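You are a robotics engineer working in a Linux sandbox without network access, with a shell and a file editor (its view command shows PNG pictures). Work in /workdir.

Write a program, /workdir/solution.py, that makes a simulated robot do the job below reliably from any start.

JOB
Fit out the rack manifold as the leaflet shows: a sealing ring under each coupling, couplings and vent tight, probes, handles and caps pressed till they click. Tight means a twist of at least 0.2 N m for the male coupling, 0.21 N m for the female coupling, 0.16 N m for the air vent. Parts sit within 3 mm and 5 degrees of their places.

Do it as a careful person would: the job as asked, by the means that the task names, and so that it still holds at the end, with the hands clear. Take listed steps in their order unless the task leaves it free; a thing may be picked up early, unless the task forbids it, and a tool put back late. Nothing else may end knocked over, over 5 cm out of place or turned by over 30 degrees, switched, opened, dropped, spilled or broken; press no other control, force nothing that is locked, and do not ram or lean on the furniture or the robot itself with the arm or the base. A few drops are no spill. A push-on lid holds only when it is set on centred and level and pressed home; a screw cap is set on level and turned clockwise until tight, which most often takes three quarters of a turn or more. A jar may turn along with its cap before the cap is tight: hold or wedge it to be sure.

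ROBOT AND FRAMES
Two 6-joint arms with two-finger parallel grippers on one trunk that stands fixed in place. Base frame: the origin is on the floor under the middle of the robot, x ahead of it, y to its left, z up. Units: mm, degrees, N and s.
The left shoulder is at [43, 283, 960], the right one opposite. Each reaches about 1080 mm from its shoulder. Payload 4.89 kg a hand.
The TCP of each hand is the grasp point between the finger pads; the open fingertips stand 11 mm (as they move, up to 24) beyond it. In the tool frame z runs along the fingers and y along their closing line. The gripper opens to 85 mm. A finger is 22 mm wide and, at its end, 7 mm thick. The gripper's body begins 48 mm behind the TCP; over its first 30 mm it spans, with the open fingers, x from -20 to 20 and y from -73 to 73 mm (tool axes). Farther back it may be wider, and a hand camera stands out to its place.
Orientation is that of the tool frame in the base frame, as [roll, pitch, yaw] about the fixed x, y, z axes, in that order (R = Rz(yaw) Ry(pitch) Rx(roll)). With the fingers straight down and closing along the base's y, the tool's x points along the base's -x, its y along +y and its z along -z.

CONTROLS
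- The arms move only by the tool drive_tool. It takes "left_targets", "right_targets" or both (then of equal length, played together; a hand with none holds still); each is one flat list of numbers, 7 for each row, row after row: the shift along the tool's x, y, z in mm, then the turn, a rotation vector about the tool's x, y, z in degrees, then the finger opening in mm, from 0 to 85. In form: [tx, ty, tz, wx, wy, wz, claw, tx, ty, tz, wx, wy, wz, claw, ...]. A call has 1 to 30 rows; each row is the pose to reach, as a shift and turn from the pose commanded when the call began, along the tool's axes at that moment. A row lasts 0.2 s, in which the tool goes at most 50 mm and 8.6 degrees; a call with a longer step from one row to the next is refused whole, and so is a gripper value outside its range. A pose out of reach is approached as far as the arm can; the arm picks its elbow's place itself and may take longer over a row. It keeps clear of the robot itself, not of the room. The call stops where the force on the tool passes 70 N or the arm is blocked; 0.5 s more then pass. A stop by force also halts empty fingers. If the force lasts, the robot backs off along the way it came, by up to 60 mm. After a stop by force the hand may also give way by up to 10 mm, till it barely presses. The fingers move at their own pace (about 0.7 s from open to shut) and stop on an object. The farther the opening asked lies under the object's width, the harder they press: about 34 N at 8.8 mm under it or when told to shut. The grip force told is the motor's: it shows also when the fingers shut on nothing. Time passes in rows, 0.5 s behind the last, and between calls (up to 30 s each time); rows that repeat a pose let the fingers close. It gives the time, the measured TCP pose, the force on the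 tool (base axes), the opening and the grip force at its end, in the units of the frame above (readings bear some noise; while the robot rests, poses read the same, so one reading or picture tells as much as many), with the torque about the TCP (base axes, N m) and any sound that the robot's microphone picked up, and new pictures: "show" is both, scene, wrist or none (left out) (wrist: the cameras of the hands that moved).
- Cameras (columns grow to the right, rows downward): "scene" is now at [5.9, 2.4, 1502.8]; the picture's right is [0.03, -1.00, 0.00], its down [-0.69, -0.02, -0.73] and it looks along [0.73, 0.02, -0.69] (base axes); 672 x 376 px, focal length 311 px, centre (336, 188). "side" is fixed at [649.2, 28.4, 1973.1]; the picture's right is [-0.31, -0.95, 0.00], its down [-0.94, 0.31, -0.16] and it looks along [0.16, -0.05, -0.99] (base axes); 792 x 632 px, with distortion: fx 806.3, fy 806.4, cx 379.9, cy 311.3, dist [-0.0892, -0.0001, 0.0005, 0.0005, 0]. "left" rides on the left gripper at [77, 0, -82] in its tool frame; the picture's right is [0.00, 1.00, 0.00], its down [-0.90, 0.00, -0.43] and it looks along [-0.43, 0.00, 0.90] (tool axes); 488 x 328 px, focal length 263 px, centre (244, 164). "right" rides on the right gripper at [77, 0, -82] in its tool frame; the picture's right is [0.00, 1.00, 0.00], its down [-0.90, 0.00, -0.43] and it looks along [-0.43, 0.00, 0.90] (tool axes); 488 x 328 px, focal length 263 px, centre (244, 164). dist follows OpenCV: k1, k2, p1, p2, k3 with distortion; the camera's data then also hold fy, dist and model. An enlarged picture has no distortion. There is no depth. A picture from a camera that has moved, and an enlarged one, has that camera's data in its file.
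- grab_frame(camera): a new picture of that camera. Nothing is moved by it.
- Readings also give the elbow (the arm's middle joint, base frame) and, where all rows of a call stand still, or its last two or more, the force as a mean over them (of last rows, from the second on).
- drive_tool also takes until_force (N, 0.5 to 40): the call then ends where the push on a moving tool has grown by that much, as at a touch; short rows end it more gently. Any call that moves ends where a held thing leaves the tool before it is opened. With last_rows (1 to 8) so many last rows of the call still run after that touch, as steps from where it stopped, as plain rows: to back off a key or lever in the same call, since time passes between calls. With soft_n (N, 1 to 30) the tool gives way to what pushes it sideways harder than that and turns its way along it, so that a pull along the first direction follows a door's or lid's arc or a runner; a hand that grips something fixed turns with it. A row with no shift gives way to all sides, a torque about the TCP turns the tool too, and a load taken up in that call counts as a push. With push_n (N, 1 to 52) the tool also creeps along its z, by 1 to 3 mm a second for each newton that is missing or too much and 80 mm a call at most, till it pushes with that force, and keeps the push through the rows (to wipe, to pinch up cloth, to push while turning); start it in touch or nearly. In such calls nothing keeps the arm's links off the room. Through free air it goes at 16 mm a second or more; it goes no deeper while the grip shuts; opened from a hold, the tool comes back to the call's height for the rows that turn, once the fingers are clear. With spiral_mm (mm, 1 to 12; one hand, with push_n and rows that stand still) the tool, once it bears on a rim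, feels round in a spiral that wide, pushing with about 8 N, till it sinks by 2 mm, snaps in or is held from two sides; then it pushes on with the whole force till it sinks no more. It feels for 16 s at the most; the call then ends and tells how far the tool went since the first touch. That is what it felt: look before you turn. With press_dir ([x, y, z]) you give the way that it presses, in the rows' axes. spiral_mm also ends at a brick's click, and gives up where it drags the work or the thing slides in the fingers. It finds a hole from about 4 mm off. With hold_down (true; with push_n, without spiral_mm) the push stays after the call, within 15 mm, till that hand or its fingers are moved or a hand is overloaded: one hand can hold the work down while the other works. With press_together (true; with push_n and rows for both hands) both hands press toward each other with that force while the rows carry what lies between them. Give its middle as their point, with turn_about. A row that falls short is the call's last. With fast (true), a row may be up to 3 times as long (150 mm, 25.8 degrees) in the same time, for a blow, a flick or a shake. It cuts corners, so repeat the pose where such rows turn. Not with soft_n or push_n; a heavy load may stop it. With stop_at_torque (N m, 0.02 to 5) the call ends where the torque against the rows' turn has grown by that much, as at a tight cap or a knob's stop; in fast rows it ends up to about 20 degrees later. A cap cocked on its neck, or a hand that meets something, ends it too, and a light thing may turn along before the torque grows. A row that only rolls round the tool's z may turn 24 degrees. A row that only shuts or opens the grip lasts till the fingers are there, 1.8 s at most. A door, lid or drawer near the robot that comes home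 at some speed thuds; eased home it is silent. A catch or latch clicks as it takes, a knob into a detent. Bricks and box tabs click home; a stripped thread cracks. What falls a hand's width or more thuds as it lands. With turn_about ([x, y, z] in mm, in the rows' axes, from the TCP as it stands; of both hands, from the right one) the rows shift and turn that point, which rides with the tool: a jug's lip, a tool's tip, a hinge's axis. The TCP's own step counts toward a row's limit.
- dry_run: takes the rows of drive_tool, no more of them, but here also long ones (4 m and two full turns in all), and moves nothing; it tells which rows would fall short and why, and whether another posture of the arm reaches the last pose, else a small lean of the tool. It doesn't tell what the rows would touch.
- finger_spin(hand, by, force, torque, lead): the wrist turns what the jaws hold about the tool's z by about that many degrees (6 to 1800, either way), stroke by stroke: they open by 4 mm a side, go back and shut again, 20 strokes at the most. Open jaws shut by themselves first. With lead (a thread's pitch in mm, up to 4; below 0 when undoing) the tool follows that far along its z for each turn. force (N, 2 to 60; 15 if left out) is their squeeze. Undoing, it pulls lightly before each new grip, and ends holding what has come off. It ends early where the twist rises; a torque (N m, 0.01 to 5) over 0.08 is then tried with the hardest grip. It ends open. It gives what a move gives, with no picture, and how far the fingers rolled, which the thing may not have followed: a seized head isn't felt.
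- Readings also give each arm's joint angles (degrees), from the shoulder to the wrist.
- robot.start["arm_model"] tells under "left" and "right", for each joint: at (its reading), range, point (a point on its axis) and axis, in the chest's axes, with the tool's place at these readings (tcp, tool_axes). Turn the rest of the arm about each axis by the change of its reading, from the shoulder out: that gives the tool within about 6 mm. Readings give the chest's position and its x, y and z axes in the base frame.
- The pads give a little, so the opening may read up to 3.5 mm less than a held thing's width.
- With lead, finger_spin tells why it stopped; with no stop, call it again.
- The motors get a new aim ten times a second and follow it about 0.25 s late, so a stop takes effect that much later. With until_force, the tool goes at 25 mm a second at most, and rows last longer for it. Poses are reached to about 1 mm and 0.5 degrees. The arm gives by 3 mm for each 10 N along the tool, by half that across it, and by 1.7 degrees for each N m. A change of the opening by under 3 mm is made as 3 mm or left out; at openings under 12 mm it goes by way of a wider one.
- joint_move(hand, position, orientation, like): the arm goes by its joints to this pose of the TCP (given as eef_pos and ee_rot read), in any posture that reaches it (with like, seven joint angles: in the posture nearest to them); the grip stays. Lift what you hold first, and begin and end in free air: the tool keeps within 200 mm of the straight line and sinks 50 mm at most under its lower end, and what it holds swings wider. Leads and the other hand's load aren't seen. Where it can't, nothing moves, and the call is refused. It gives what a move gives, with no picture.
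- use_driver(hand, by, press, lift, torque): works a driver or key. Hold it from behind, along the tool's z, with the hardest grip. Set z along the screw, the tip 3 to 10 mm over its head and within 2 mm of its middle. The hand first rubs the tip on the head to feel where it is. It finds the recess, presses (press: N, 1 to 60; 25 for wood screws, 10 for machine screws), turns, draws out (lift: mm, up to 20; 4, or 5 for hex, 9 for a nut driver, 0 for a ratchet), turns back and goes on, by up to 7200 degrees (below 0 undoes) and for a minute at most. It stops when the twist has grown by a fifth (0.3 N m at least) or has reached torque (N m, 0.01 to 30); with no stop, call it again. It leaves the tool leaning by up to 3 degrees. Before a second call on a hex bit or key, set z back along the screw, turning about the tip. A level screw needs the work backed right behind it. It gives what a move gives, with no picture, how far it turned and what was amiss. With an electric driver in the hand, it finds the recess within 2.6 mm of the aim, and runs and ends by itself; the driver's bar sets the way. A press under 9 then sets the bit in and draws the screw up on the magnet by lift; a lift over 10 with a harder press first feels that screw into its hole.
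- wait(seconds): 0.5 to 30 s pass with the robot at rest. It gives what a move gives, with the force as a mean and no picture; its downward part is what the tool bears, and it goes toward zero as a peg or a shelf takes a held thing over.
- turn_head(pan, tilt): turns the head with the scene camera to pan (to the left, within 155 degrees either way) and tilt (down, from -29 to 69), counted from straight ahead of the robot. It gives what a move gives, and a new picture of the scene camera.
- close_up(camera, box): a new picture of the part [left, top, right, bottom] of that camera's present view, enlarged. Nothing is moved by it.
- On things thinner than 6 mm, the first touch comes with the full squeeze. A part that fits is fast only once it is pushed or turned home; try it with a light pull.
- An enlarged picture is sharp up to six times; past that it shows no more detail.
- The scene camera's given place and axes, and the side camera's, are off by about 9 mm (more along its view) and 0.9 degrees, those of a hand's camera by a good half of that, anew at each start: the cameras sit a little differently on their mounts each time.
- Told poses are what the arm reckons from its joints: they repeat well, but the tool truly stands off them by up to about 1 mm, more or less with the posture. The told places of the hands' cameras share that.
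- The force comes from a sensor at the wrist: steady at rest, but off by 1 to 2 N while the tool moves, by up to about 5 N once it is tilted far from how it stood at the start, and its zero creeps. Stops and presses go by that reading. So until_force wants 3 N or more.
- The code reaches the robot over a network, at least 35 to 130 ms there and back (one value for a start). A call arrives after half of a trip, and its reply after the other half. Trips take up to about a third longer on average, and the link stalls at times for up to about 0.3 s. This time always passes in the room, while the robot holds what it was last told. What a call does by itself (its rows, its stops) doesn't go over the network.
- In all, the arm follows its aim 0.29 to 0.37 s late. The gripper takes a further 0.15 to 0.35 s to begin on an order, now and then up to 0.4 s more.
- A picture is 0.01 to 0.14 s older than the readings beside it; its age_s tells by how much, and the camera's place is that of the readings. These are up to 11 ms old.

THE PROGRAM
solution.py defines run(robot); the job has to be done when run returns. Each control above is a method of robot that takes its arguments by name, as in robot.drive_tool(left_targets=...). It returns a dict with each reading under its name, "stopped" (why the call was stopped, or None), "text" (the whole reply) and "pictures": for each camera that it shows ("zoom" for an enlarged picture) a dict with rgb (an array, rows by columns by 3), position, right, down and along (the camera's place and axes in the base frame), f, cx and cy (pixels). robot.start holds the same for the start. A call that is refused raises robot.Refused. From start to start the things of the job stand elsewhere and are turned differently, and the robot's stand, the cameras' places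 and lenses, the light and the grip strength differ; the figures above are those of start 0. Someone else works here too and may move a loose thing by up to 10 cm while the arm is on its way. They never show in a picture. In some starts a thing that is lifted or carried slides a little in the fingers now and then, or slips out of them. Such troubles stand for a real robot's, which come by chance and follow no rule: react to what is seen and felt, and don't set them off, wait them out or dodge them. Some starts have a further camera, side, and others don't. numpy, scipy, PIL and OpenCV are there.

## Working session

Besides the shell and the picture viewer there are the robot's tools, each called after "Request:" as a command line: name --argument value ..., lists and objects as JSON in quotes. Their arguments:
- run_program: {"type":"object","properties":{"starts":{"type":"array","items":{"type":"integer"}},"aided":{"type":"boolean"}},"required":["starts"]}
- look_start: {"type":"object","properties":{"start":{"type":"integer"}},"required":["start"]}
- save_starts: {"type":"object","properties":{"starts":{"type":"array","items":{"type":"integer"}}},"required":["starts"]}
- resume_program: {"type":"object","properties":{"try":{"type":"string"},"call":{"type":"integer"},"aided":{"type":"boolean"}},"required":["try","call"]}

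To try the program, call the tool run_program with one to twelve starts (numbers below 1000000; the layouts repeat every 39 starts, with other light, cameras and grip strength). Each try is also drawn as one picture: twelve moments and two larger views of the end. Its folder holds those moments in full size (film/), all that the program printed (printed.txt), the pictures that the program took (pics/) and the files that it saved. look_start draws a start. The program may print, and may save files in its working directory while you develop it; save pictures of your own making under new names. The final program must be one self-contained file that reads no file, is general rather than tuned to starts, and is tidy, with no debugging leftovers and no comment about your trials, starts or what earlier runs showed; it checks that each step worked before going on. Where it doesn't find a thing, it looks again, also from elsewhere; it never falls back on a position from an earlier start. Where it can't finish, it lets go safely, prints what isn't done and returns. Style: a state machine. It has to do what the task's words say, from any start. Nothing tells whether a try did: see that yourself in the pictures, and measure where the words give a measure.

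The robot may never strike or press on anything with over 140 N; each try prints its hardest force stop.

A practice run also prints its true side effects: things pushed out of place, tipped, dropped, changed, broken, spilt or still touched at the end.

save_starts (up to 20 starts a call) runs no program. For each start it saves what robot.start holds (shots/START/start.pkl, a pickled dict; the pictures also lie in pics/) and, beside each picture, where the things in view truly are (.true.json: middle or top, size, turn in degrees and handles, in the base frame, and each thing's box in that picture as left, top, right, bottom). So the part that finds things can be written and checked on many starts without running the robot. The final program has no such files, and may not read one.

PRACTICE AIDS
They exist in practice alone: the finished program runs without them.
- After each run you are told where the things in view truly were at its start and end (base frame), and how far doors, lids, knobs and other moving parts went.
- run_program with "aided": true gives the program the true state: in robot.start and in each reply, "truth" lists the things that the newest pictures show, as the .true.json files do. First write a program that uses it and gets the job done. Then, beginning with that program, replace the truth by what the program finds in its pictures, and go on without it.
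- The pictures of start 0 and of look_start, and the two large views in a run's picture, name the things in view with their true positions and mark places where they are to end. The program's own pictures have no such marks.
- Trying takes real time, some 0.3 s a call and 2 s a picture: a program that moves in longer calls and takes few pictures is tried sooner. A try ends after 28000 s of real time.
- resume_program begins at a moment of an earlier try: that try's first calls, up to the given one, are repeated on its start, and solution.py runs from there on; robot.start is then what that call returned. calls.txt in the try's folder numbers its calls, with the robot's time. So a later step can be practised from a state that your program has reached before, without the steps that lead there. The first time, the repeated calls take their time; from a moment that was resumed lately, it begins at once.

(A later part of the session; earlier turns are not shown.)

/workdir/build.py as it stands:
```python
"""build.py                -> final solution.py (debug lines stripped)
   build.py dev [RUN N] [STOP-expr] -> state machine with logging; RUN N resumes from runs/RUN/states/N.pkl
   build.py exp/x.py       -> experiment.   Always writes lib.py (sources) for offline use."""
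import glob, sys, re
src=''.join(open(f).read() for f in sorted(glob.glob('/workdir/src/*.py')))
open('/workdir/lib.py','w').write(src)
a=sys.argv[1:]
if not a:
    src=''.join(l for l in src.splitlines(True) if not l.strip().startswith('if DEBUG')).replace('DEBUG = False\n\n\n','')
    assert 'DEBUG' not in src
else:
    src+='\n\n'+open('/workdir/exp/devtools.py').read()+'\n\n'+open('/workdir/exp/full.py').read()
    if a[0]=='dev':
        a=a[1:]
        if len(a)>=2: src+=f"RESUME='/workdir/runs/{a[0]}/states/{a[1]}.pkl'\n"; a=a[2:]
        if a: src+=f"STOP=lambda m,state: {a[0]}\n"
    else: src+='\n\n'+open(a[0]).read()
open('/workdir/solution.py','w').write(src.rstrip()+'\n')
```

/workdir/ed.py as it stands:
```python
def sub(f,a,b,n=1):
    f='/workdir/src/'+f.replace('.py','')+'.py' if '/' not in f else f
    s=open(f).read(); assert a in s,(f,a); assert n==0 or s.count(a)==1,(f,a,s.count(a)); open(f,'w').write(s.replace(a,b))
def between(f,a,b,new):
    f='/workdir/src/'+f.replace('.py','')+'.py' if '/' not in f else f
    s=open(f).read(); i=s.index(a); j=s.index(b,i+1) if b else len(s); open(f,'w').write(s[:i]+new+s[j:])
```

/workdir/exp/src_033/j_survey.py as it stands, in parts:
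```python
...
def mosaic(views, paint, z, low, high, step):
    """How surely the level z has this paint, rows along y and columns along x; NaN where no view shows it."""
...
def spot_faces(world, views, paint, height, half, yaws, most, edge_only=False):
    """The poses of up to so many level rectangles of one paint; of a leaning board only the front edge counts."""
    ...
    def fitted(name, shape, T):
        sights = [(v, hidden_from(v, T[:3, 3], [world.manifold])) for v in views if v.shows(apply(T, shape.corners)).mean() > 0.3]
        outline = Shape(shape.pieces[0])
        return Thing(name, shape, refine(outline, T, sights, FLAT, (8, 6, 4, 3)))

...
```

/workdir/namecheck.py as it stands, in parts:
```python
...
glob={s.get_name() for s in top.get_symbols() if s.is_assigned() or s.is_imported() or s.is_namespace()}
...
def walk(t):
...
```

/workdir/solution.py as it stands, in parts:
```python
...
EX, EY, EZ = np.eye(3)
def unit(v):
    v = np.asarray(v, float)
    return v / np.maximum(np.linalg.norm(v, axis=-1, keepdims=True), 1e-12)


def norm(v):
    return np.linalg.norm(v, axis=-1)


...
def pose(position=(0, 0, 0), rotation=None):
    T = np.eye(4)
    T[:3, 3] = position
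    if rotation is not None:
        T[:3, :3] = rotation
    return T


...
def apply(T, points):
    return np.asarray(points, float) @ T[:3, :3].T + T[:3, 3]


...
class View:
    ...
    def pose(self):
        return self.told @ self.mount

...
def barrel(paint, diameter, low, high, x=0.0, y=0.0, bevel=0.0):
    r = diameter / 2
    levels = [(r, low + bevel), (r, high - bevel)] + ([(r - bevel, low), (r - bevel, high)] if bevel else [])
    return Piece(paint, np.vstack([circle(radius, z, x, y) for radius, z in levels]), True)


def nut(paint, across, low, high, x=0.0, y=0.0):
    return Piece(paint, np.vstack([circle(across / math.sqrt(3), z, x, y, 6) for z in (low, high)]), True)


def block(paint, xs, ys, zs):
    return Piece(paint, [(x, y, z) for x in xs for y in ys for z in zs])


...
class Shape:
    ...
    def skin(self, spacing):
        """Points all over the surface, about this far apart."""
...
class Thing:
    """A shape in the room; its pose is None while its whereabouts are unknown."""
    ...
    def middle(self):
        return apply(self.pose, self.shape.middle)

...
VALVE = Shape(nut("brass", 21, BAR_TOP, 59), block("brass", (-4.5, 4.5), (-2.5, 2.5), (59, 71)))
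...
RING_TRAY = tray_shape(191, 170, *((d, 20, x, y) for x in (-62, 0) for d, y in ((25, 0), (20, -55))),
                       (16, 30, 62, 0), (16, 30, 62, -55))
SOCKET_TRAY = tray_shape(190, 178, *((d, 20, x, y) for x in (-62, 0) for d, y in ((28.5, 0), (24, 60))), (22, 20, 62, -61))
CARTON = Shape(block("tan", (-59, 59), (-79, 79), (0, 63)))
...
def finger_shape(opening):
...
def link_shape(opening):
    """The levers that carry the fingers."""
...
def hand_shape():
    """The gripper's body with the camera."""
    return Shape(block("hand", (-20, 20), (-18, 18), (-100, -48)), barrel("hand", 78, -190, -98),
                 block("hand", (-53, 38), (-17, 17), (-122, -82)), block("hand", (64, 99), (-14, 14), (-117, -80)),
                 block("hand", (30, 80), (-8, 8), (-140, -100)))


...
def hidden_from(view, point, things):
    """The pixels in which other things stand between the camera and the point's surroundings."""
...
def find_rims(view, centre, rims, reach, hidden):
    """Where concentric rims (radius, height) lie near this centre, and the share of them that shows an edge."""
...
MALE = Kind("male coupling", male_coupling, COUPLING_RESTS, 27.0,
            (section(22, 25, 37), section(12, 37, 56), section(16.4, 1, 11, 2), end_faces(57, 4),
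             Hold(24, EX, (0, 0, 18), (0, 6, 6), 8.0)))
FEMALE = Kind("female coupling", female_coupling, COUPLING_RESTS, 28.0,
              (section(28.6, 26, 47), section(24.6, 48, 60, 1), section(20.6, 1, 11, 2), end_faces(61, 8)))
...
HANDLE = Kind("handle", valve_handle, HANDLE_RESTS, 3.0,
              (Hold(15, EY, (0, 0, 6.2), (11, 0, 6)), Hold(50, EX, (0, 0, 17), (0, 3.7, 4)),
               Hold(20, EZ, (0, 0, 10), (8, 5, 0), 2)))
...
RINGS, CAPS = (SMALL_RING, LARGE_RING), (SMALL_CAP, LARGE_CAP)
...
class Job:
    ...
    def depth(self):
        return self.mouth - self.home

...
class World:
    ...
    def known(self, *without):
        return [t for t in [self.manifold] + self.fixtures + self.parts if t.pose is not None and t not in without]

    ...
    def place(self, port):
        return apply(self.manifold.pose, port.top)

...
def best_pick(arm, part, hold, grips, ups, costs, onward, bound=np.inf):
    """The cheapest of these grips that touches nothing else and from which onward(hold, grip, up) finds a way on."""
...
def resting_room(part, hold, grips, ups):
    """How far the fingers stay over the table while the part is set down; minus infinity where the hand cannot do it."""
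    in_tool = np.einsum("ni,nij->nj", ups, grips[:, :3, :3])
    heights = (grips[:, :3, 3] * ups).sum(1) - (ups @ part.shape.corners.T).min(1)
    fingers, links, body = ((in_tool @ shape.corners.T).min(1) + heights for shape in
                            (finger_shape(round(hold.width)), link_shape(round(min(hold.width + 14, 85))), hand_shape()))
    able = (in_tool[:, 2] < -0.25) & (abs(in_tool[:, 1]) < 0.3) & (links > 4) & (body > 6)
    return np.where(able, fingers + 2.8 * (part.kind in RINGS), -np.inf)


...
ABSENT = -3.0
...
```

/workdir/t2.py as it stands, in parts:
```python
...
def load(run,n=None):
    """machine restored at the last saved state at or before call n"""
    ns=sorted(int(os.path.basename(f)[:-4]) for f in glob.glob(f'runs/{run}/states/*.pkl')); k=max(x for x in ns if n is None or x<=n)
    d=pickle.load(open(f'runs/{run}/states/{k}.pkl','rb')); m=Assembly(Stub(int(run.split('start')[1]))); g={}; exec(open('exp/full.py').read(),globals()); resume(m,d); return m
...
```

```bash
cd /workdir && for f in src/*.py; do awk -v f=$(basename $f .py) 'length>120 && $0 !~ /^ *if DEBUG/ {print f":"FNR":"$0}' $f; done; python3 build.py; python3 - <<'E'
import ast,collections,re
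s=open('solution.py').read(); t=ast.parse(s)
words=collections.Counter(re.findall(r'[A-Za-z_]\w*',s))
names=[]
for n in ast.walk(t):
    if isinstance(n,(ast.FunctionDef,ast.ClassDef)): names.append(n.name)
    if isinstance(n,(ast.Import,ast.ImportFrom)): names+= [(a.asname or a.name) for a in n.names]
    if isinstance(n,ast.Name) and isinstance(n.ctx,ast.Store): names.append(n.id)
    if isinstance(n,ast.Attribute) and isinstance(n.ctx,ast.Store): names.append(n.attr)
    if isinstance(n,ast.arg): names.append(n.arg)
print([n for n in set(names) if words[n]==1 and n.upper() not in words])
E
```

```text
c_camera:70:                "white": np.minimum((r - 0.65) / 0.75, 2 - coloured), "steel": np.minimum((g - 0.45) / 0.5, 1.2 - coloured),
d_shapes:98:    return Shape(barrel("steel", 20.6, 0, 11, bevel=0.8), nut(colour, 28, 11, 25), barrel(colour, 28.6, 25, 48, bevel=0.8),
d_shapes:139:                   prism(colour, 0, (-73.2, -55), section(18, 0.2)), block(colour, (-25, 75), (y - 18.2, y - 18), (24, 46)),
d_shapes:150:        block(colour, (-73.2, -55), (y - 18, y + 18), (BAR_TOP - 4, BAR_TOP)), nut("brass", 21, BAR_TOP, 59, VALVE_X, y))))
d_shapes:163:SOCKET_TRAY = tray_shape(190, 178, *((d, 20, x, y) for x in (-62, 0) for d, y in ((28.5, 0), (24, 60))), (22, 20, 62, -61))
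e_fitting:200:                score, count = score + weight * np.nansum(gain, 1), count + weight * (0.7 * np.isfinite(gain) + 0.3).sum(1)
g_world:62:        return [(view, hidden_from(view, point, self.known(*without))) for view in sorted(best.values(), key=worth)[::-1][:3]]
g_world:82:        ups = [EZ, -EZ] + ([EY, -EY] if part.kind is HANDLE else [] if part.kind in (MALE, FEMALE) else [unit(up * (1, 1, 0))])
g_world:128:            points = np.vstack([piece.middle + (piece.half - (8, 8, 0)) * (level_shifts(1, 0.2) + EZ) for piece in tops])
g_world:187:            fits = [self.settle(part, start, sights) for score, start in search(part.shape, starts, shifts, sights[:2], 3)
g_world:207:                patches = [(size, point, view, pixels) for view in views for size, point, pixels in self.strays(view, colour)
h_arm:160:                self.aim = self.pose if stop else pose(self.pose[:3, 3] - self.GIVE * options["push_n"] * EZ, self.aim[:3, :3])
h_arm:165:                self.aim = pose((self.pose if shifted_off else goal)[:3, 3], (self.pose if turned_off else goal)[:3, :3])
h_arm:178:                raise (Upset if "force" in stop or "blocked" in stop else Setback)(f"the {self.name} arm was stopped: {stop}")
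h_arm:278:        points = [shape.skin(spacing) for shape in shapes] + ([apply(load.pose, load.shape.skin(spacing / 2))] if load else [])
h_arm:281:        along = np.array([(1, 0, 0, 0), (0, 1, 0, 0), (0, 0, 1, 0), (0, 0, 0.8, 0.2), (0, 0, 0.6, 0.4), (0, 0, 0.3, 0.7)])
j_survey:46:            at, support = find_rims(view, centre, port.rims, reach, hidden_from(view, centre, world.known(world.manifold)))
j_survey:210:        scores.append(cv2.filter2D(image, -1, 0.6 * face / face.sum() - 0.4 * ring / ring.sum(), borderType=cv2.BORDER_CONSTANT))
j_survey:223:        sights = [(v, hidden_from(v, T[:3, 3], [world.manifold])) for v in views if v.shows(apply(T, shape.corners)).mean() > 0.3]
j_survey:227:    rows, columns = np.nonzero(ndimage.binary_opening(mosaic(views, "table", world.level, *world.AREA, 5.0) > 0.5, iterations=3))
j_survey:231:    world.fixtures = [fitted("tray", RING_TRAY if T[1, 3] > world.manifold.middle[1] else SOCKET_TRAY, T) for T in trays]
j_survey:232:    world.fixtures += [fitted("carton", CARTON, T) for T in spot_faces(world, views, "tan", 63, CARTON.high[:2], quarter, 4)]
j_survey:246:        spots += [spot for colour in world.MISTAKEN_FOR for _, spot, _ in world.strays(whole, colour) if norm(spot - point) < 125]
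j_survey:259:    found = [(size, spot, colour) for view in views for colour in colours for size, spot, _ in world.strays(view, colour)]
k_grips:14:    The grip is the tool's pose in the part's frame; up is the direction in that frame that points up when it is set down.
k_grips:40:            touching = (np.minimum(11 - abs(p[:, 0] - u), np.minimum(depth - p[:, 2], 37 - depth + p[:, 2])) / 4).clip(0, 1)
k_grips:45:            blocked = ((abs(w[:, 0] - u) < 12.2) & (depth - w[:, 2] > -1.2)).any(1) | (depth[:, 0] - (skin @ R)[:, 2].min() > 48)
k_grips:96:                and world.clearance(carried(poses, finger_shape(round(opening)).skin(3.0)), world.known(), 4.0).min() > 0.2
k_grips:175:    """How far the fingers stay over the table while the part is set down; minus infinity where the hand cannot do it."""
k_grips:179:                            (finger_shape(round(hold.width)), link_shape(round(min(hold.width + 14, 85))), hand_shape()))
k_grips:222:        best = best_pick(arm, part, hold, grips, ups, np.where(usable, costs, np.inf), onward, best.cost if best else np.inf) or best
m_mounting:38:    """The ways to tip the manifold over an edge of its footprint, as (rise of the other edge, motion, grips that bear it)."""
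m_mounting:132:        carrier = job.needs.part if job.kind in CAPS else Thing("valve", VALVE, world.manifold.pose @ pose((port.x, port.y, 0)))
m_mounting:160:    """The pose of a ring that lies in or on this job's port, and how far off its middle; None and infinity without one."""
m_mounting:219:    """Turns the part between the fingers until the twist says that it is tight; a second try first undoes it a little."""
m_mounting:243:    """Sets the closed fingertips on the part; returns how far it stands proud, which is under ABSENT if it isn't there."""
n_machine:7:State = enum.Enum("State", "SPOT_MANIFOLD CALIBRATE SURVEY TAKE_STOCK FEEL_TABLE CHOOSE_JOB SHIFT_MANIFOLD LOCATE SEARCH "
n_machine:8:                           "PLAN MOVE_PART FIT CHECK_RING FEEL_PLACE FEEL_SEAT SCREW PRESS CHECK_HOME RECOVER FINISH END")
n_machine:188:        self.part = part = min(self.candidates(job), key=lambda p: math.inf if p.pose is None else norm(p.middle - place))
n_machine:247:        """Finds an arm and a pick for moving the present part to a free spot, upright if it can; tells whether there is one."""
n_machine:343:        """Touches the part in its place. One that stays on the rim or withstands several tries to fasten it is taken out."""
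['__str__']
```

```bash
cd /workdir && python3 build.py && cp solution.py /tmp/before.py && cat > e_tmp.py <<'E'
from ed import *
import re
def wrap(f,n,at,indent):
    """break line n of file f before the text `at` (last occurrence), continuing at this indent"""
    p=f'/workdir/src/{f}.py'; L=open(p).read().split('\n'); l=L[n-1]; i=l.rindex(at)
    L[n-1]=l[:i].rstrip()+'\x00'+' '*indent+l[i:]; open(p,'w').write('\n'.join(L))
W=[('c_camera',70,'"steel"',16),('d_shapes',98,'barrel(colour, 28.6',17),('d_shapes',139,'block(colour, (-25',19),
('d_shapes',150,'nut("brass"',8),('d_shapes',163,'(22, 20, 62',25),('g_world',62,'for view in sorted',16),
('g_world',128,'for piece in tops',32),('g_world',187,'for score, start',20),('g_world',207,'for size, point, pixels',27),
('h_arm',281,'(0, 0, 0.8',26),('j_survey',210,'borderType',35),('j_survey',223,'if v.shows',18),
('j_survey',246,'if norm(spot',18),('j_survey',259,'for size, spot',13),('k_grips',96,'world.known(), 4.0',36),
('n_machine',188,'key=lambda',31)]
for w in W: wrap(*w)
import glob
for p in glob.glob('/workdir/src/*.py'):
    s=open(p).read().replace('\x00','\n'); open(p,'w').write(s)
sub('e_fitting',"""                score, count = score + weight * np.nansum(gain, 1), count + weight * (0.7 * np.isfinite(gain) + 0.3).sum(1)
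""","""                score = score + weight * np.nansum(gain, 1)
                count = count + weight * (0.7 * np.isfinite(gain) + 0.3).sum(1)
""")
sub('g_world',"""        ups = [EZ, -EZ] + ([EY, -EY] if part.kind is HANDLE else [] if part.kind in (MALE, FEMALE) else [unit(up * (1, 1, 0))])
""","""        sides = [EY, -EY] if part.kind is HANDLE else [] if part.kind in (MALE, FEMALE) else [unit(up * (1, 1, 0))]
        ups = [EZ, -EZ] + sides
""")
sub('h_arm',"""                self.aim = self.pose if stop else pose(self.pose[:3, 3] - self.GIVE * options["push_n"] * EZ, self.aim[:3, :3])
""","""                deeper = self.pose[:3, 3] - self.GIVE * options["push_n"] * EZ
                self.aim = self.pose if stop else pose(deeper, self.aim[:3, :3])
""")
sub('h_arm',"""                self.aim = pose((self.pose if shifted_off else goal)[:3, 3], (self.pose if turned_off else goal)[:3, :3])
""","""                self.aim = pose((self.pose if shifted_off else goal)[:3, 3],
                                (self.pose if turned_off else goal)[:3, :3])
""")
sub('h_arm',"""                raise (Upset if "force" in stop or "blocked" in stop else Setback)(f"the {self.name} arm was stopped: {stop}")
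""","""                trouble = Upset if "force" in stop or "blocked" in stop else Setback
                raise trouble(f"the {self.name} arm was stopped: {stop}")
""")
sub('h_arm',"""        points = [shape.skin(spacing) for shape in shapes] + ([apply(load.pose, load.shape.skin(spacing / 2))] if load else [])
""","""        points = [shape.skin(spacing) for shape in shapes]
        points += [apply(load.pose, load.shape.skin(spacing / 2))] if load else []
""")
sub('j_survey',"""            at, support = find_rims(view, centre, port.rims, reach, hidden_from(view, centre, world.known(world.manifold)))
""","""            hidden = hidden_from(view, centre, world.known(world.manifold))
            at, support = find_rims(view, centre, port.rims, reach, hidden)
""")
sub('j_survey',"""    rows, columns = np.nonzero(ndimage.binary_opening(mosaic(views, "table", world.level, *world.AREA, 5.0) > 0.5, iterations=3))
""","""    bare = mosaic(views, "table", world.level, *world.AREA, 5.0) > 0.5
    rows, columns = np.nonzero(ndimage.binary_opening(bare, iterations=3))
""")
sub('j_survey',"""    world.fixtures = [fitted("tray", RING_TRAY if T[1, 3] > world.manifold.middle[1] else SOCKET_TRAY, T) for T in trays]
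    world.fixtures += [fitted("carton", CARTON, T) for T in spot_faces(world, views, "tan", 63, CARTON.high[:2], quarter, 4)]
""","""    world.fixtures = [fitted("tray", RING_TRAY if T[1, 3] > world.manifold.middle[1] else SOCKET_TRAY, T)
                      for T in trays]
    cartons = spot_faces(world, views, "tan", 63, CARTON.high[:2], quarter, 4)
    world.fixtures += [fitted("carton", CARTON, T) for T in cartons]
""")
sub('k_grips',"The grip is the tool's pose in the part's frame; up is the direction in that frame that points up when it is set down.","The grip is the tool's pose in the part's frame; up is the direction in that frame that ends up pointing up.")
sub('k_grips',"""            touching = (np.minimum(11 - abs(p[:, 0] - u), np.minimum(depth - p[:, 2], 37 - depth + p[:, 2])) / 4).clip(0, 1)
""","""            on_pad = np.minimum(11 - abs(p[:, 0] - u), np.minimum(depth - p[:, 2], 37 - depth + p[:, 2]))
            touching = (on_pad / 4).clip(0, 1)
""")
sub('k_grips',"""            blocked = ((abs(w[:, 0] - u) < 12.2) & (depth - w[:, 2] > -1.2)).any(1) | (depth[:, 0] - (skin @ R)[:, 2].min() > 48)
""","""            blocked = ((abs(w[:, 0] - u) < 12.2) & (depth - w[:, 2] > -1.2)).any(1)
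            blocked |= depth[:, 0] - (skin @ R)[:, 2].min() > 48
""")
sub('k_grips',"How far the fingers stay over the table while the part is set down; minus infinity where the hand cannot do it.","How far the fingers stay over the table while the part is set down; minus infinity where that cannot be done.")
sub('k_grips',"""    fingers, links, body = ((in_tool @ shape.corners.T).min(1) + heights for shape in
                            (finger_shape(round(hold.width)), link_shape(round(min(hold.width + 14, 85))), hand_shape()))
""","""    shapes = finger_shape(round(hold.width)), link_shape(round(min(hold.width + 14, 85))), hand_shape()
    fingers, links, body = ((in_tool @ shape.corners.T).min(1) + heights for shape in shapes)
""")
sub('k_grips',"""        best = best_pick(arm, part, hold, grips, ups, np.where(usable, costs, np.inf), onward, best.cost if best else np.inf) or best
""","""        bound = best.cost if best else np.inf
        best = best_pick(arm, part, hold, grips, ups, np.where(usable, costs, np.inf), onward, bound) or best
""")
sub('m_mounting',"The ways to tip the manifold over an edge of its footprint, as (rise of the other edge, motion, grips that bear it).","The ways to tip the manifold over an edge of its feet, as (other edge's rise, motion, grips that bear it).")
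sub('m_mounting',"""        carrier = job.needs.part if job.kind in CAPS else Thing("valve", VALVE, world.manifold.pose @ pose((port.x, port.y, 0)))
""","""        valve = Thing("valve", VALVE, world.manifold.pose @ pose((port.x, port.y, 0)))
        carrier = job.needs.part if job.kind in CAPS else valve
""")
sub('m_mounting',"The pose of a ring that lies in or on this job's port, and how far off its middle; None and infinity without one.","The pose of a ring that lies in or on this job's port and how far off its middle it is, or None and infinity.")
sub('m_mounting',"Turns the part between the fingers until the twist says that it is tight; a second try first undoes it a little.","Turns the part between the fingers until the twist says it is tight; a second try first undoes it a little.")
sub('m_mounting',"Sets the closed fingertips on the part; returns how far it stands proud, which is under ABSENT if it isn't there.","Sets the closed fingertips on the part; returns how far it stands proud, under ABSENT if it isn't there.")
sub('n_machine','''State = enum.Enum("State", "SPOT_MANIFOLD CALIBRATE SURVEY TAKE_STOCK FEEL_TABLE CHOOSE_JOB SHIFT_MANIFOLD LOCATE SEARCH "
                           "PLAN MOVE_PART FIT CHECK_RING FEEL_PLACE FEEL_SEAT SCREW PRESS CHECK_HOME RECOVER FINISH END")
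''','''State = enum.Enum("State", "SPOT_MANIFOLD CALIBRATE SURVEY TAKE_STOCK FEEL_TABLE "
                           "CHOOSE_JOB SHIFT_MANIFOLD LOCATE SEARCH PLAN MOVE_PART FIT "
                           "CHECK_RING FEEL_PLACE FEEL_SEAT SCREW PRESS CHECK_HOME "
                           "RECOVER FINISH END")
''')
sub('n_machine',"Finds an arm and a pick for moving the present part to a free spot, upright if it can; tells whether there is one.","Tells whether it finds an arm and a pick that move the present part to a free spot, upright if possible.")
sub('n_machine',"Touches the part in its place. One that stays on the rim or withstands several tries to fasten it is taken out.","Touches the part in its place. One that stays on the rim or won't fasten after several tries is taken out.")
E
python3 e_tmp.py && python3 build.py && python3 -m py_compile solution.py && awk 'length>120 {print FNR": "$0}' solution.py; python3 namecheck.py | grep -v "unused local"; diff /tmp/before.py solution.py | grep -c '^[<>]'; grep -n "hidden\b" src/j_survey.py | head; grep -n "\bbare\b\|cartons" src/j_survey.py; head -40 solution.py
```

```text
undefined self in top
unused globals []
unused methods ['calibrate', 'check_home', 'check_ring', 'choose_job', 'feel_place', 'feel_seat', 'feel_table', 'finish', 'fit', 'locate', 'move_part', 'plan', 'recover', 'screw', 'search', 'shift_manifold', 'spot_manifold', 'survey']
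unknown attrs ['ALL_SETBACKS', 'JOB_MOVES', 'JOB_SETBACKS', 'JOB_TRIES', 'ROWS', 'ROW_DEGREES', 'ROW_MM']
unused attrs []
116
46:            hidden = hidden_from(view, centre, world.known(world.manifold))
47:            at, support = find_rims(view, centre, port.rims, reach, hidden)
223:    """Finds the trays, the cartons and the leaflet."""
230:    bare = mosaic(views, "table", world.level, *world.AREA, 5.0) > 0.5
231:    rows, columns = np.nonzero(ndimage.binary_opening(bare, iterations=3))
237:    cartons = spot_faces(world, views, "tan", 63, CARTON.high[:2], quarter, 4)
238:    world.fixtures += [fitted("carton", CARTON, T) for T in cartons]
274:    """Places that the overview shows badly: round the manifold and the cartons, and the table's near side."""
import collections
import copy
import enum
import functools
import itertools
import math
from dataclasses import dataclass

import cv2
import numpy as np
from scipy import ndimage
from scipy.optimize import least_squares
from scipy.spatial import ConvexHull, cKDTree
from scipy.spatial.transform import Rotation

# ---------------------------------------------------------------------------
# Geometry. Poses are 4 x 4 matrices, lengths are in mm, angles in degrees.
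# ---------------------------------------------------------------------------

EX, EY, EZ = np.eye(3)


def unit(v):
    v = np.asarray(v, float)
    return v / np.maximum(np.linalg.norm(v, axis=-1, keepdims=True), 1e-12)


def norm(v):
    return np.linalg.norm(v, axis=-1)


def turn(axis, degrees):
    return Rotation.from_rotvec(unit(axis) * math.radians(degrees)).as_matrix()


def pose(position=(0, 0, 0), rotation=None):
    T = np.eye(4)
    T[:3, 3] = position
    if rotation is not None:
        T[:3, :3] = rotation
```

```bash
cd /workdir && python3 - <<'E'
p='src/a_geometry.py'; s=open(p).read()
doc='''"""Fits out the rack manifold: sealing rings, couplings, air vent, probes, handles and dust caps, in that order.

The hand cameras are calibrated on the manifold, and the parts are found by fitting their shapes to the pictures.
Each part is stood up if need be, put into its place, screwed tight or pressed till it clicks, and then checked.
The class Assembly at the end of the file is the state machine that does this.
"""

'''
if not s.startswith('"""'): open(p,'w').write(doc+s)
E
python3 build.py dev && python3 -m py_compile solution.py && rm -rf exp/src_037 && cp -r src exp/src_037; rm -rf runs/034_start*/pics
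```

```text
(no output)
```

Request:
run_program --starts '[87,88,89,90,91,92,93,94,95,96,97,98]'

```text
start 87: the program crashed; ended at 65 s after 57 calls; force stops 0; side effects: none; picture: runs/037_start87/film.png
truly, at the start (base frame, mm): rack manifold middle [790.0, 17.0, 777.0], turned -90.0 degrees; small sealing ring middle [748.0, 269.0, 761.0], turned -90.0 degrees; large sealing ring middle [748.0, 324.0, 761.0], turned -90.0 degrees; small sealing ring middle [810.0, 269.0, 761.0], turned -90.0 degrees; large sealing ring middle [810.0, 324.0, 761.0], turned -90.0 degrees; male coupling middle [664.0, -166.0, 752.0], turned -45.0 degrees; small dust cap middle [963.0, 33.0, 750.0], turned 8.0 degrees; female coupling middle [755.0, -182.0, 762.0], turned 89.0 degrees; large dust cap middle [642.0, -414.0, 747.0], turned -91.0 degrees; temperature probe middle [924.0, 214.0, 749.0], turned 139.0 degrees; valve handle middle [657.0, 242.0, 747.0], turned -152.0 degrees; male coupling middle [655.0, 21.0, 752.0], turned 3.0 degrees; small dust cap middle [674.0, -62.0, 750.0], turned 84.0 degrees; female coupling middle [877.0, -196.0, 764.0], turned -174.0 degrees; large dust cap middle [948.0, -176.0, 747.0], turned 71.0 degrees; temperature probe middle [948.0, -7.0, 749.0], turned 173.0 degrees
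truly, at the end (base frame, mm): rack manifold middle [790.0, 17.0, 777.0], turned -90.0 degrees; small sealing ring middle [748.0, 269.0, 761.0], turned -90.0 degrees; large sealing ring middle [748.0, 324.0, 761.0], turned -90.0 degrees; small sealing ring middle [810.0, 269.0, 761.0], turned -90.0 degrees; large sealing ring middle [810.0, 324.0, 761.0], turned -90.0 degrees; male coupling middle [664.0, -166.0, 752.0], turned -45.0 degrees; small dust cap middle [963.0, 33.0, 750.0], turned 8.0 degrees; female coupling middle [755.0, -182.0, 762.0], turned 90.0 degrees; large dust cap middle [642.0, -414.0, 747.0], turned -91.0 degrees; temperature probe middle [924.0, 214.0, 749.0], turned 139.0 degrees; valve handle middle [657.0, 242.0, 747.0], turned -152.0 degrees; male coupling middle [655.0, 21.0, 752.0], turned 3.0 degrees; small dust cap middle [674.0, -62.0, 750.0], turned 84.0 degrees; female coupling middle [877.0, -196.0, 764.0], turned -174.0 degrees; large dust cap middle [948.0, -176.0, 747.0], turned 71.0 degrees; temperature probe middle [948.0, -7.0, 749.0], turned 173.0 degrees
Traceback (most recent call last):
  File "solution.py", line 2981, in run
    with contextlib.redirect_stdout(io.StringIO()): m.run()
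                                                    ~~~~~^^
  File "solution.py", line 2504, in run
    state = getattr(self, state.name.lower())()
  File "solution.py", line 2580, in calibrate
    self.findings[arm] = calibrate(self.use(arm))
                         ~~~~~~~~~^^^^^^^^^^^^^^^
  File "solution.py", line 1676, in calibrate
    touched = touch_level(arm)
  File "solution.py", line 1635, in touch_level
    error = touch_down(arm, T, 10)
  File "solution.py", line 1623, in touch_down
    if not arm.feel(shifted(T, -give * EZ), 4, 1.2):
           ~~~~~~~~^^^^^^^^^^^^^^^^^^^^^^^^^^^^^^^^
  File "solution.py", line 1402, in feel
    stop = self.drive(self.rows_to(start, goal, step), until_force=force)
  File "solution.py", line 1312, in drive
    deeper = self.pose[:3, 3] - self.GIVE * options["push_n"] * EZ
                                            ~~~~~~~^^^^^^^^^^
KeyError: 'push_n'

start 88: the program crashed; ended at 54 s after 44 calls; force stops 0; side effects: none; picture: runs/037_start88/film.png
truly, at the start (base frame, mm): rack manifold middle [662.0, 91.0, 777.0], turned 18.0 degrees; small sealing ring middle [738.0, 295.0, 761.0], turned -90.0 degrees; large sealing ring middle [738.0, 350.0, 761.0], turned -90.0 degrees; small sealing ring middle [800.0, 295.0, 761.0], turned -90.0 degrees; large sealing ring middle [800.0, 350.0, 761.0], turned -90.0 degrees; male coupling middle [687.0, -54.0, 754.0], turned 87.0 degrees; small dust cap middle [849.0, -153.0, 760.0], turned 28.0 degrees; female coupling middle [931.0, -203.0, 754.0], turned -109.0 degrees; large dust cap middle [754.0, -183.0, 757.0], turned -130.0 degrees; temperature probe middle [684.0, 479.0, 749.0], turned -58.0 degrees; valve handle middle [934.0, 327.0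, 747.0], turned 10.0 degrees; male coupling middle [655.0, -144.0, 752.0], turned -175.0 degrees; small dust cap middle [669.0, -107.0, 750.0], turned -16.0 degrees; female coupling middle [932.0, -322.0, 754.0], turned -131.0 degrees; large dust cap middle [618.0, -252.0, 747.0], turned -73.0 degrees; temperature probe middle [957.0, 372.0, 749.0], turned 74.0 degrees
truly, at the end (base frame, mm): rack manifold middle [662.0, 91.0, 777.0], turned 18.0 degrees; small sealing ring middle [738.0, 295.0, 761.0], turned -90.0 degrees; large sealing ring middle [738.0, 350.0, 761.0], turned -90.0 degrees; small sealing ring middle [800.0, 295.0, 761.0], turned -90.0 degrees; large sealing ring middle [800.0, 350.0, 761.0], turned -90.0 degrees; male coupling middle [687.0, -54.0, 754.0], turned 87.0 degrees; small dust cap middle [849.0, -153.0, 760.0], turned 28.0 degrees; female coupling middle [931.0, -203.0, 754.0], turned -109.0 degrees; large dust cap middle [754.0, -183.0, 757.0], turned -130.0 degrees; temperature probe middle [684.0, 479.0, 749.0], turned -58.0 degrees; valve handle middle [934.0, 327.0, 747.0], turned 10.0 degrees; male coupling middle [655.0, -144.0, 752.0], turned -175.0 degrees; small dust cap middle [669.0, -107.0, 750.0], turned -16.0 degrees; female coupling middle [932.0, -322.0, 754.0], turned -131.0 degrees; large dust cap middle [618.0, -252.0, 747.0], turned -73.0 degrees; temperature probe middle [957.0, 372.0, 749.0], turned 74.0 degrees
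Traceback (most recent call last):
  File "solution.py", line 2981, in run
    with contextlib.redirect_stdout(io.StringIO()): m.run()
                                                    ~~~~~^^
  File "solution.py", line 2504, in run
    state = getattr(self, state.name.lower())()
  File "solution.py", line 2580, in calibrate
    self.findings[arm] = calibrate(self.use(arm))
                         ~~~~~~~~~^^^^^^^^^^^^^^^
  File "solution.py", line 1676, in calibrate
    touched = touch_level(arm)
  File "solution.py", line 1635, in touch_level
    error = touch_down(arm, T, 10)
  File "solution.py", line 1623, in touch_down
    if not arm.feel(shifted(T, -give * EZ), 4, 1.2):
           ~~~~~~~~^^^^^^^^^^^^^^^^^^^^^^^^^^^^^^^^
  File "solution.py", line 1402, in feel
    stop = self.drive(self.rows_to(start, goal, step), until_force=force)
  File "solution.py", line 1312, in drive
    deeper = self.pose[:3, 3] - self.GIVE * options["push_n"] * EZ
                                            ~~~~~~~^^^^^^^^^^
KeyError: 'push_n'

start 89: the program crashed; ended at 60 s after 43 calls; force stops 0; side effects: none; picture: runs/037_start89/film.png
truly, at the start (base frame, mm): rack manifold middle [659.0, 61.0, 777.0], turned -180.0 degrees; small sealing ring middle [738.0, 295.0, 761.0], turned -90.0 degrees; large sealing ring middle [738.0, 350.0, 761.0], turned -90.0 degrees; small sealing ring middle [800.0, 295.0, 761.0], turned -90.0 degrees; large sealing ring middle [800.0, 350.0, 761.0], turned -90.0 degrees; male coupling middle [804.0, -322.0, 755.0], turned -12.0 degrees; small dust cap middle [859.0, -156.0, 760.0], turned -149.0 degrees; female coupling middle [957.0, -283.0, 754.0], turned -135.0 degrees; large dust cap middle [550.0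, -151.0, 747.0], turned 135.0 degrees; temperature probe middle [765.0, 213.0, 749.0], turned 74.0 degrees; valve handle middle [741.0, 458.0, 747.0], turned 168.0 degrees; male coupling middle [947.0, -20.0, 752.0], turned 125.0 degrees; small dust cap middle [829.0, -103.0, 750.0], turned 18.0 degrees; female coupling middle [648.0, -153.0, 754.0], turned 30.0 degrees; large dust cap middle [868.0, -296.0, 755.0], turned 29.0 degrees; temperature probe middle [795.0, 260.0, 759.0], turned -83.0 degrees
truly, at the end (base frame, mm): rack manifold middle [659.0, 61.0, 777.0], turned -180.0 degrees; small sealing ring middle [738.0, 295.0, 761.0], turned -90.0 degrees; large sealing ring middle [738.0, 350.0, 761.0], turned -90.0 degrees; small sealing ring middle [800.0, 295.0, 761.0], turned -90.0 degrees; large sealing ring middle [800.0, 350.0, 761.0], turned -90.0 degrees; male coupling middle [804.0, -322.0, 755.0], turned -12.0 degrees; small dust cap middle [859.0, -156.0, 760.0], turned -149.0 degrees; female coupling middle [957.0, -283.0, 754.0], turned -135.0 degrees; large dust cap middle [550.0, -151.0, 747.0], turned 135.0 degrees; temperature probe middle [765.0, 213.0, 749.0], turned 74.0 degrees; valve handle middle [741.0, 458.0, 747.0], turned 168.0 degrees; male coupling middle [947.0, -20.0, 752.0], turned 125.0 degrees; small dust cap middle [829.0, -103.0, 750.0], turned 18.0 degrees; female coupling middle [648.0, -153.0, 754.0], turned 30.0 degrees; large dust cap middle [868.0, -296.0, 755.0], turned 29.0 degrees; temperature probe middle [795.0, 260.0, 759.0], turned -83.0 degrees
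Traceback (most recent call last):
  File "solution.py", line 2981, in run
    with contextlib.redirect_stdout(io.StringIO()): m.run()
                                                    ~~~~~^^
  File "solution.py", line 2504, in run
    state = getattr(self, state.name.lower())()
  File "solution.py", line 2580, in calibrate
    self.findings[arm] = calibrate(self.use(arm))
                         ~~~~~~~~~^^^^^^^^^^^^^^^
  File "solution.py", line 1676, in calibrate
    touched = touch_level(arm)
  File "solution.py", line 1635, in touch_level
    error = touch_down(arm, T, 10)
  File "solution.py", line 1623, in touch_down
    if not arm.feel(shifted(T, -give * EZ), 4, 1.2):
           ~~~~~~~~^^^^^^^^^^^^^^^^^^^^^^^^^^^^^^^^
  File "solution.py", line 1402, in feel
    stop = self.drive(self.rows_to(start, goal, step), until_force=force)
  File "solution.py", line 1312, in drive
    deeper = self.pose[:3, 3] - self.GIVE * options["push_n"] * EZ
                                            ~~~~~~~^^^^^^^^^^
KeyError: 'push_n'

start 90: the program crashed; ended at 57 s after 41 calls; force stops 0; side effects: none; picture: runs/037_start90/film.png
truly, at the start (base frame, mm): rack manifold middle [774.0, 32.0, 777.0], turned 169.0 degrees; small sealing ring middle [670.0, 323.0, 761.0], turned -84.0 degrees; large sealing ring middle [664.0, 378.0, 761.0], turned -84.0 degrees; small sealing ring middle [731.0, 329.0, 761.0], turned -84.0 degrees; large sealing ring middle [726.0, 384.0, 761.0], turned -84.0 degrees; male coupling middle [676.0, -219.0, 752.0], turned -79.0 degrees; small dust cap middle [982.0, -309.0, 750.0], turned -22.0 degrees; female coupling middle [688.0, -143.0, 754.0], turned 99.0 degrees; large dust cap middle [732.0, -275.0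, 757.0], turned 83.0 degrees; temperature probe middle [861.0, 217.0, 749.0], turned 107.0 degrees; valve handle middle [940.0, 194.0, 747.0], turned -142.0 degrees; male coupling middle [802.0, -338.0, 752.0], turned -177.0 degrees; small dust cap middle [551.0, -346.0, 750.0], turned -140.0 degrees; female coupling middle [673.0, -271.0, 754.0], turned -41.0 degrees; large dust cap middle [967.0, -259.0, 747.0], turned -168.0 degrees; temperature probe middle [677.0, 264.0, 749.0], turned -114.0 degrees
truly, at the end (base frame, mm): rack manifold middle [774.0, 32.0, 777.0], turned 169.0 degrees; small sealing ring middle [670.0, 323.0, 761.0], turned -84.0 degrees; large sealing ring middle [664.0, 378.0, 761.0], turned -84.0 degrees; small sealing ring middle [731.0, 329.0, 761.0], turned -84.0 degrees; large sealing ring middle [726.0, 384.0, 761.0], turned -84.0 degrees; male coupling middle [676.0, -219.0, 752.0], turned -79.0 degrees; small dust cap middle [982.0, -309.0, 750.0], turned -22.0 degrees; female coupling middle [688.0, -143.0, 754.0], turned 99.0 degrees; large dust cap middle [732.0, -275.0, 757.0], turned 83.0 degrees; temperature probe middle [861.0, 217.0, 749.0], turned 107.0 degrees; valve handle middle [940.0, 194.0, 747.0], turned -142.0 degrees; male coupling middle [802.0, -338.0, 752.0], turned -177.0 degrees; small dust cap middle [551.0, -346.0, 750.0], turned -140.0 degrees; female coupling middle [673.0, -271.0, 754.0], turned -41.0 degrees; large dust cap middle [967.0, -259.0, 747.0], turned -168.0 degrees; temperature probe middle [677.0, 264.0, 749.0], turned -114.0 degrees
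Traceback (most recent call last):
  File "solution.py", line 2981, in run
    with contextlib.redirect_stdout(io.StringIO()): m.run()
                                                    ~~~~~^^
  File "solution.py", line 2504, in run
    state = getattr(self, state.name.lower())()
  File "solution.py", line 2580, in calibrate
    self.findings[arm] = calibrate(self.use(arm))
                         ~~~~~~~~~^^^^^^^^^^^^^^^
  File "solution.py", line 1676, in calibrate
    touched = touch_level(arm)
  File "solution.py", line 1635, in touch_level
    error = touch_down(arm, T, 10)
  File "solution.py", line 1623, in touch_down
    if not arm.feel(shifted(T, -give * EZ), 4, 1.2):
           ~~~~~~~~^^^^^^^^^^^^^^^^^^^^^^^^^^^^^^^^
  File "solution.py", line 1402, in feel
    stop = self.drive(self.rows_to(start, goal, step), until_force=force)
  File "solution.py", line 1312, in drive
    deeper = self.pose[:3, 3] - self.GIVE * options["push_n"] * EZ
                                            ~~~~~~~^^^^^^^^^^
KeyError: 'push_n'

start 91: the program crashed; ended at 63 s after 54 calls; force stops 0; side effects: mf base is still touched; picture: runs/037_start91/film.png
truly, at the start (base frame, mm): rack manifold middle [827.0, 21.0, 777.0], turned -89.0 degrees; small sealing ring middle [738.0, 245.0, 761.0], turned -90.0 degrees; large sealing ring middle [738.0, 300.0, 761.0], turned -90.0 degrees; small sealing ring middle [800.0, 245.0, 761.0], turned -90.0 degrees; large sealing ring middle [800.0, 300.0, 761.0], turned -90.0 degrees; male coupling middle [658.0, -23.0, 752.0], turned -89.0 degrees; small dust cap middle [937.0, -253.0, 750.0], turned -160.0 degrees; female coupling middle [873.0, -177.0, 760.0], turned 82.0 degrees; large dust cap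 middle [884.0, -297.0, 757.0], turned 91.0 degrees; temperature probe middle [671.0, 375.0, 749.0], turned 20.0 degrees; valve handle middle [952.0, 350.0, 747.0], turned -62.0 degrees; male coupling middle [792.0, -394.0, 752.0], turned 164.0 degrees; small dust cap middle [603.0, -253.0, 750.0], turned -64.0 degrees; female coupling middle [943.0, -299.0, 754.0], turned -87.0 degrees; large dust cap middle [962.0, -166.0, 747.0], turned -79.0 degrees; temperature probe middle [759.0, 415.0, 749.0], turned -43.0 degrees
truly, at the end (base frame, mm): rack manifold middle [827.0, 21.0, 777.0], turned -89.0 degrees; small sealing ring middle [738.0, 245.0, 761.0], turned -90.0 degrees; large sealing ring middle [738.0, 300.0, 761.0], turned -90.0 degrees; small sealing ring middle [800.0, 245.0, 761.0], turned -90.0 degrees; large sealing ring middle [800.0, 300.0, 761.0], turned -90.0 degrees; male coupling middle [658.0, -23.0, 752.0], turned -89.0 degrees; small dust cap middle [937.0, -253.0, 750.0], turned -160.0 degrees; female coupling middle [873.0, -177.0, 760.0], turned 82.0 degrees; large dust cap middle [884.0, -297.0, 757.0], turned 91.0 degrees; temperature probe middle [671.0, 375.0, 749.0], turned 20.0 degrees; valve handle middle [952.0, 350.0, 747.0], turned -62.0 degrees; male coupling middle [792.0, -394.0, 752.0], turned 164.0 degrees; small dust cap middle [603.0, -253.0, 750.0], turned -64.0 degrees; female coupling middle [943.0, -299.0, 754.0], turned -87.0 degrees; large dust cap middle [962.0, -166.0, 747.0], turned -79.0 degrees; temperature probe middle [759.0, 415.0, 749.0], turned -43.0 degrees
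Traceback (most recent call last):
  File "solution.py", line 2981, in run
    with contextlib.redirect_stdout(io.StringIO()): m.run()
                                                    ~~~~~^^
  File "solution.py", line 2504, in run
    state = getattr(self, state.name.lower())()
  File "solution.py", line 2580, in calibrate
    self.findings[arm] = calibrate(self.use(arm))
                         ~~~~~~~~~^^^^^^^^^^^^^^^
  File "solution.py", line 1676, in calibrate
    touched = touch_level(arm)
  File "solution.py", line 1635, in touch_level
    error = touch_down(arm, T, 10)
  File "solution.py", line 1623, in touch_down
    if not arm.feel(shifted(T, -give * EZ), 4, 1.2):
           ~~~~~~~~^^^^^^^^^^^^^^^^^^^^^^^^^^^^^^^^
  File "solution.py", line 1402, in feel
    stop = self.drive(self.rows_to(start, goal, step), until_force=force)
  File "solution.py", line 1312, in drive
    deeper = self.pose[:3, 3] - self.GIVE * options["push_n"] * EZ
                                            ~~~~~~~^^^^^^^^^^
KeyError: 'push_n'

start 92: the program crashed; ended at 53 s after 43 calls; force stops 0; side effects: none; picture: runs/037_start92/film.png
truly, at the start (base frame, mm): rack manifold middle [791.0, 123.0, 777.0], turned 1.0 degrees; small sealing ring middle [708.0, 290.0, 761.0], turned -82.0 degrees; large sealing ring middle [701.0, 344.0, 761.0], turned -82.0 degrees; small sealing ring middle [769.0, 298.0, 761.0], turned -82.0 degrees; large sealing ring middle [762.0, 353.0, 761.0], turned -82.0 degrees; male coupling middle [710.0, -14.0, 752.0], turned 130.0 degrees; small dust cap middle [812.0, -121.0, 750.0], turned -141.0 degrees; female coupling middle [692.0, -174.0, 754.0], turned 32.0 degrees; large dust cap middle [788.0, -230.0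, 757.0], turned 44.0 degrees; temperature probe middle [812.0, 258.0, 749.0], turned 102.0 degrees; valve handle middle [970.0, 352.0, 747.0], turned -80.0 degrees; male coupling middle [908.0, -90.0, 752.0], turned -20.0 degrees; small dust cap middle [1027.0, -17.0, 750.0], turned 65.0 degrees; female coupling middle [1018.0, -224.0, 754.0], turned -7.0 degrees; large dust cap middle [634.0, -302.0, 747.0], turned -11.0 degrees; temperature probe middle [643.0, 444.0, 749.0], turned -98.0 degrees
truly, at the end (base frame, mm): rack manifold middle [791.0, 123.0, 777.0], turned 1.0 degrees; small sealing ring middle [708.0, 290.0, 761.0], turned -82.0 degrees; large sealing ring middle [701.0, 344.0, 761.0], turned -82.0 degrees; small sealing ring middle [769.0, 298.0, 761.0], turned -82.0 degrees; large sealing ring middle [762.0, 353.0, 761.0], turned -82.0 degrees; male coupling middle [710.0, -14.0, 752.0], turned 130.0 degrees; small dust cap middle [812.0, -121.0, 750.0], turned -141.0 degrees; female coupling middle [692.0, -174.0, 754.0], turned 32.0 degrees; large dust cap middle [788.0, -230.0, 757.0], turned 44.0 degrees; temperature probe middle [812.0, 258.0, 749.0], turned 102.0 degrees; valve handle middle [970.0, 352.0, 747.0], turned -80.0 degrees; male coupling middle [908.0, -90.0, 752.0], turned -20.0 degrees; small dust cap middle [1027.0, -17.0, 750.0], turned 65.0 degrees; female coupling middle [1018.0, -224.0, 754.0], turned -7.0 degrees; large dust cap middle [634.0, -302.0, 747.0], turned -11.0 degrees; temperature probe middle [643.0, 444.0, 749.0], turned -98.0 degrees
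Traceback (most recent call last):
  File "solution.py", line 2981, in run
    with contextlib.redirect_stdout(io.StringIO()): m.run()
                                                    ~~~~~^^
  File "solution.py", line 2504, in run
    state = getattr(self, state.name.lower())()
  File "solution.py", line 2580, in calibrate
    self.findings[arm] = calibrate(self.use(arm))
                         ~~~~~~~~~^^^^^^^^^^^^^^^
  File "solution.py", line 1676, in calibrate
    touched = touch_level(arm)
  File "solution.py", line 1635, in touch_level
    error = touch_down(arm, T, 10)
  File "solution.py", line 1623, in touch_down
    if not arm.feel(shifted(T, -give * EZ), 4, 1.2):
           ~~~~~~~~^^^^^^^^^^^^^^^^^^^^^^^^^^^^^^^^
  File "solution.py", line 1402, in feel
    stop = self.drive(self.rows_to(start, goal, step), until_force=force)
  File "solution.py", line 1312, in drive
    deeper = self.pose[:3, 3] - self.GIVE * options["push_n"] * EZ
                                            ~~~~~~~^^^^^^^^^^
KeyError: 'push_n'

start 93: the program crashed; ended at 87 s after 61 calls; force stops 0; side effects: mf base is still touched; picture: runs/037_start93/film.png
truly, at the start (base frame, mm): rack manifold middle [790.0, 67.0, 777.0], turned -90.0 degrees; small sealing ring middle [689.0, 309.0, 761.0], turned -98.0 degrees; large sealing ring middle [696.0, 364.0, 761.0], turned -98.0 degrees; small sealing ring middle [750.0, 301.0, 761.0], turned -98.0 degrees; large sealing ring middle [758.0, 355.0, 761.0], turned -98.0 degrees; male coupling middle [925.0, -187.0, 752.0], turned -102.0 degrees; small dust cap middle [946.0, 19.0, 750.0], turned 97.0 degrees; female coupling middle [765.0, -243.0, 764.0], turned 150.0 degrees; large dust cap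 middle [779.0, -329.0, 754.0], turned 71.0 degrees; temperature probe middle [664.0, 106.0, 749.0], turned 1.0 degrees; valve handle middle [948.0, 343.0, 747.0], turned -51.0 degrees; male coupling middle [855.0, -171.0, 762.0], turned -50.0 degrees; small dust cap middle [776.0, -279.0, 760.0], turned 165.0 degrees; female coupling middle [682.0, -320.0, 756.0], turned 124.0 degrees; large dust cap middle [623.0, -138.0, 747.0], turned -116.0 degrees; temperature probe middle [900.0, 238.0, 749.0], turned 131.0 degrees
truly, at the end (base frame, mm): rack manifold middle [790.0, 67.0, 777.0], turned -90.0 degrees; small sealing ring middle [689.0, 309.0, 761.0], turned -98.0 degrees; large sealing ring middle [696.0, 364.0, 761.0], turned -98.0 degrees; small sealing ring middle [750.0, 301.0, 761.0], turned -98.0 degrees; large sealing ring middle [758.0, 355.0, 761.0], turned -98.0 degrees; male coupling middle [925.0, -187.0, 752.0], turned -102.0 degrees; small dust cap middle [946.0, 19.0, 750.0], turned 97.0 degrees; female coupling middle [765.0, -243.0, 764.0], turned 150.0 degrees; large dust cap middle [779.0, -329.0, 754.0], turned 71.0 degrees; temperature probe middle [664.0, 106.0, 749.0], turned 1.0 degrees; valve handle middle [948.0, 343.0, 747.0], turned -51.0 degrees; male coupling middle [855.0, -171.0, 762.0], turned -50.0 degrees; small dust cap middle [776.0, -279.0, 760.0], turned 165.0 degrees; female coupling middle [682.0, -320.0, 756.0], turned 124.0 degrees; large dust cap middle [623.0, -138.0, 747.0], turned -116.0 degrees; temperature probe middle [900.0, 238.0, 749.0], turned 131.0 degrees
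Traceback (most recent call last):
  File "solution.py", line 2981, in run
    with contextlib.redirect_stdout(io.StringIO()): m.run()
                                                    ~~~~~^^
  File "solution.py", line 2504, in run
    state = getattr(self, state.name.lower())()
  File "solution.py", line 2580, in calibrate
    self.findings[arm] = calibrate(self.use(arm))
                         ~~~~~~~~~^^^^^^^^^^^^^^^
  File "solution.py", line 1676, in calibrate
    touched = touch_level(arm)
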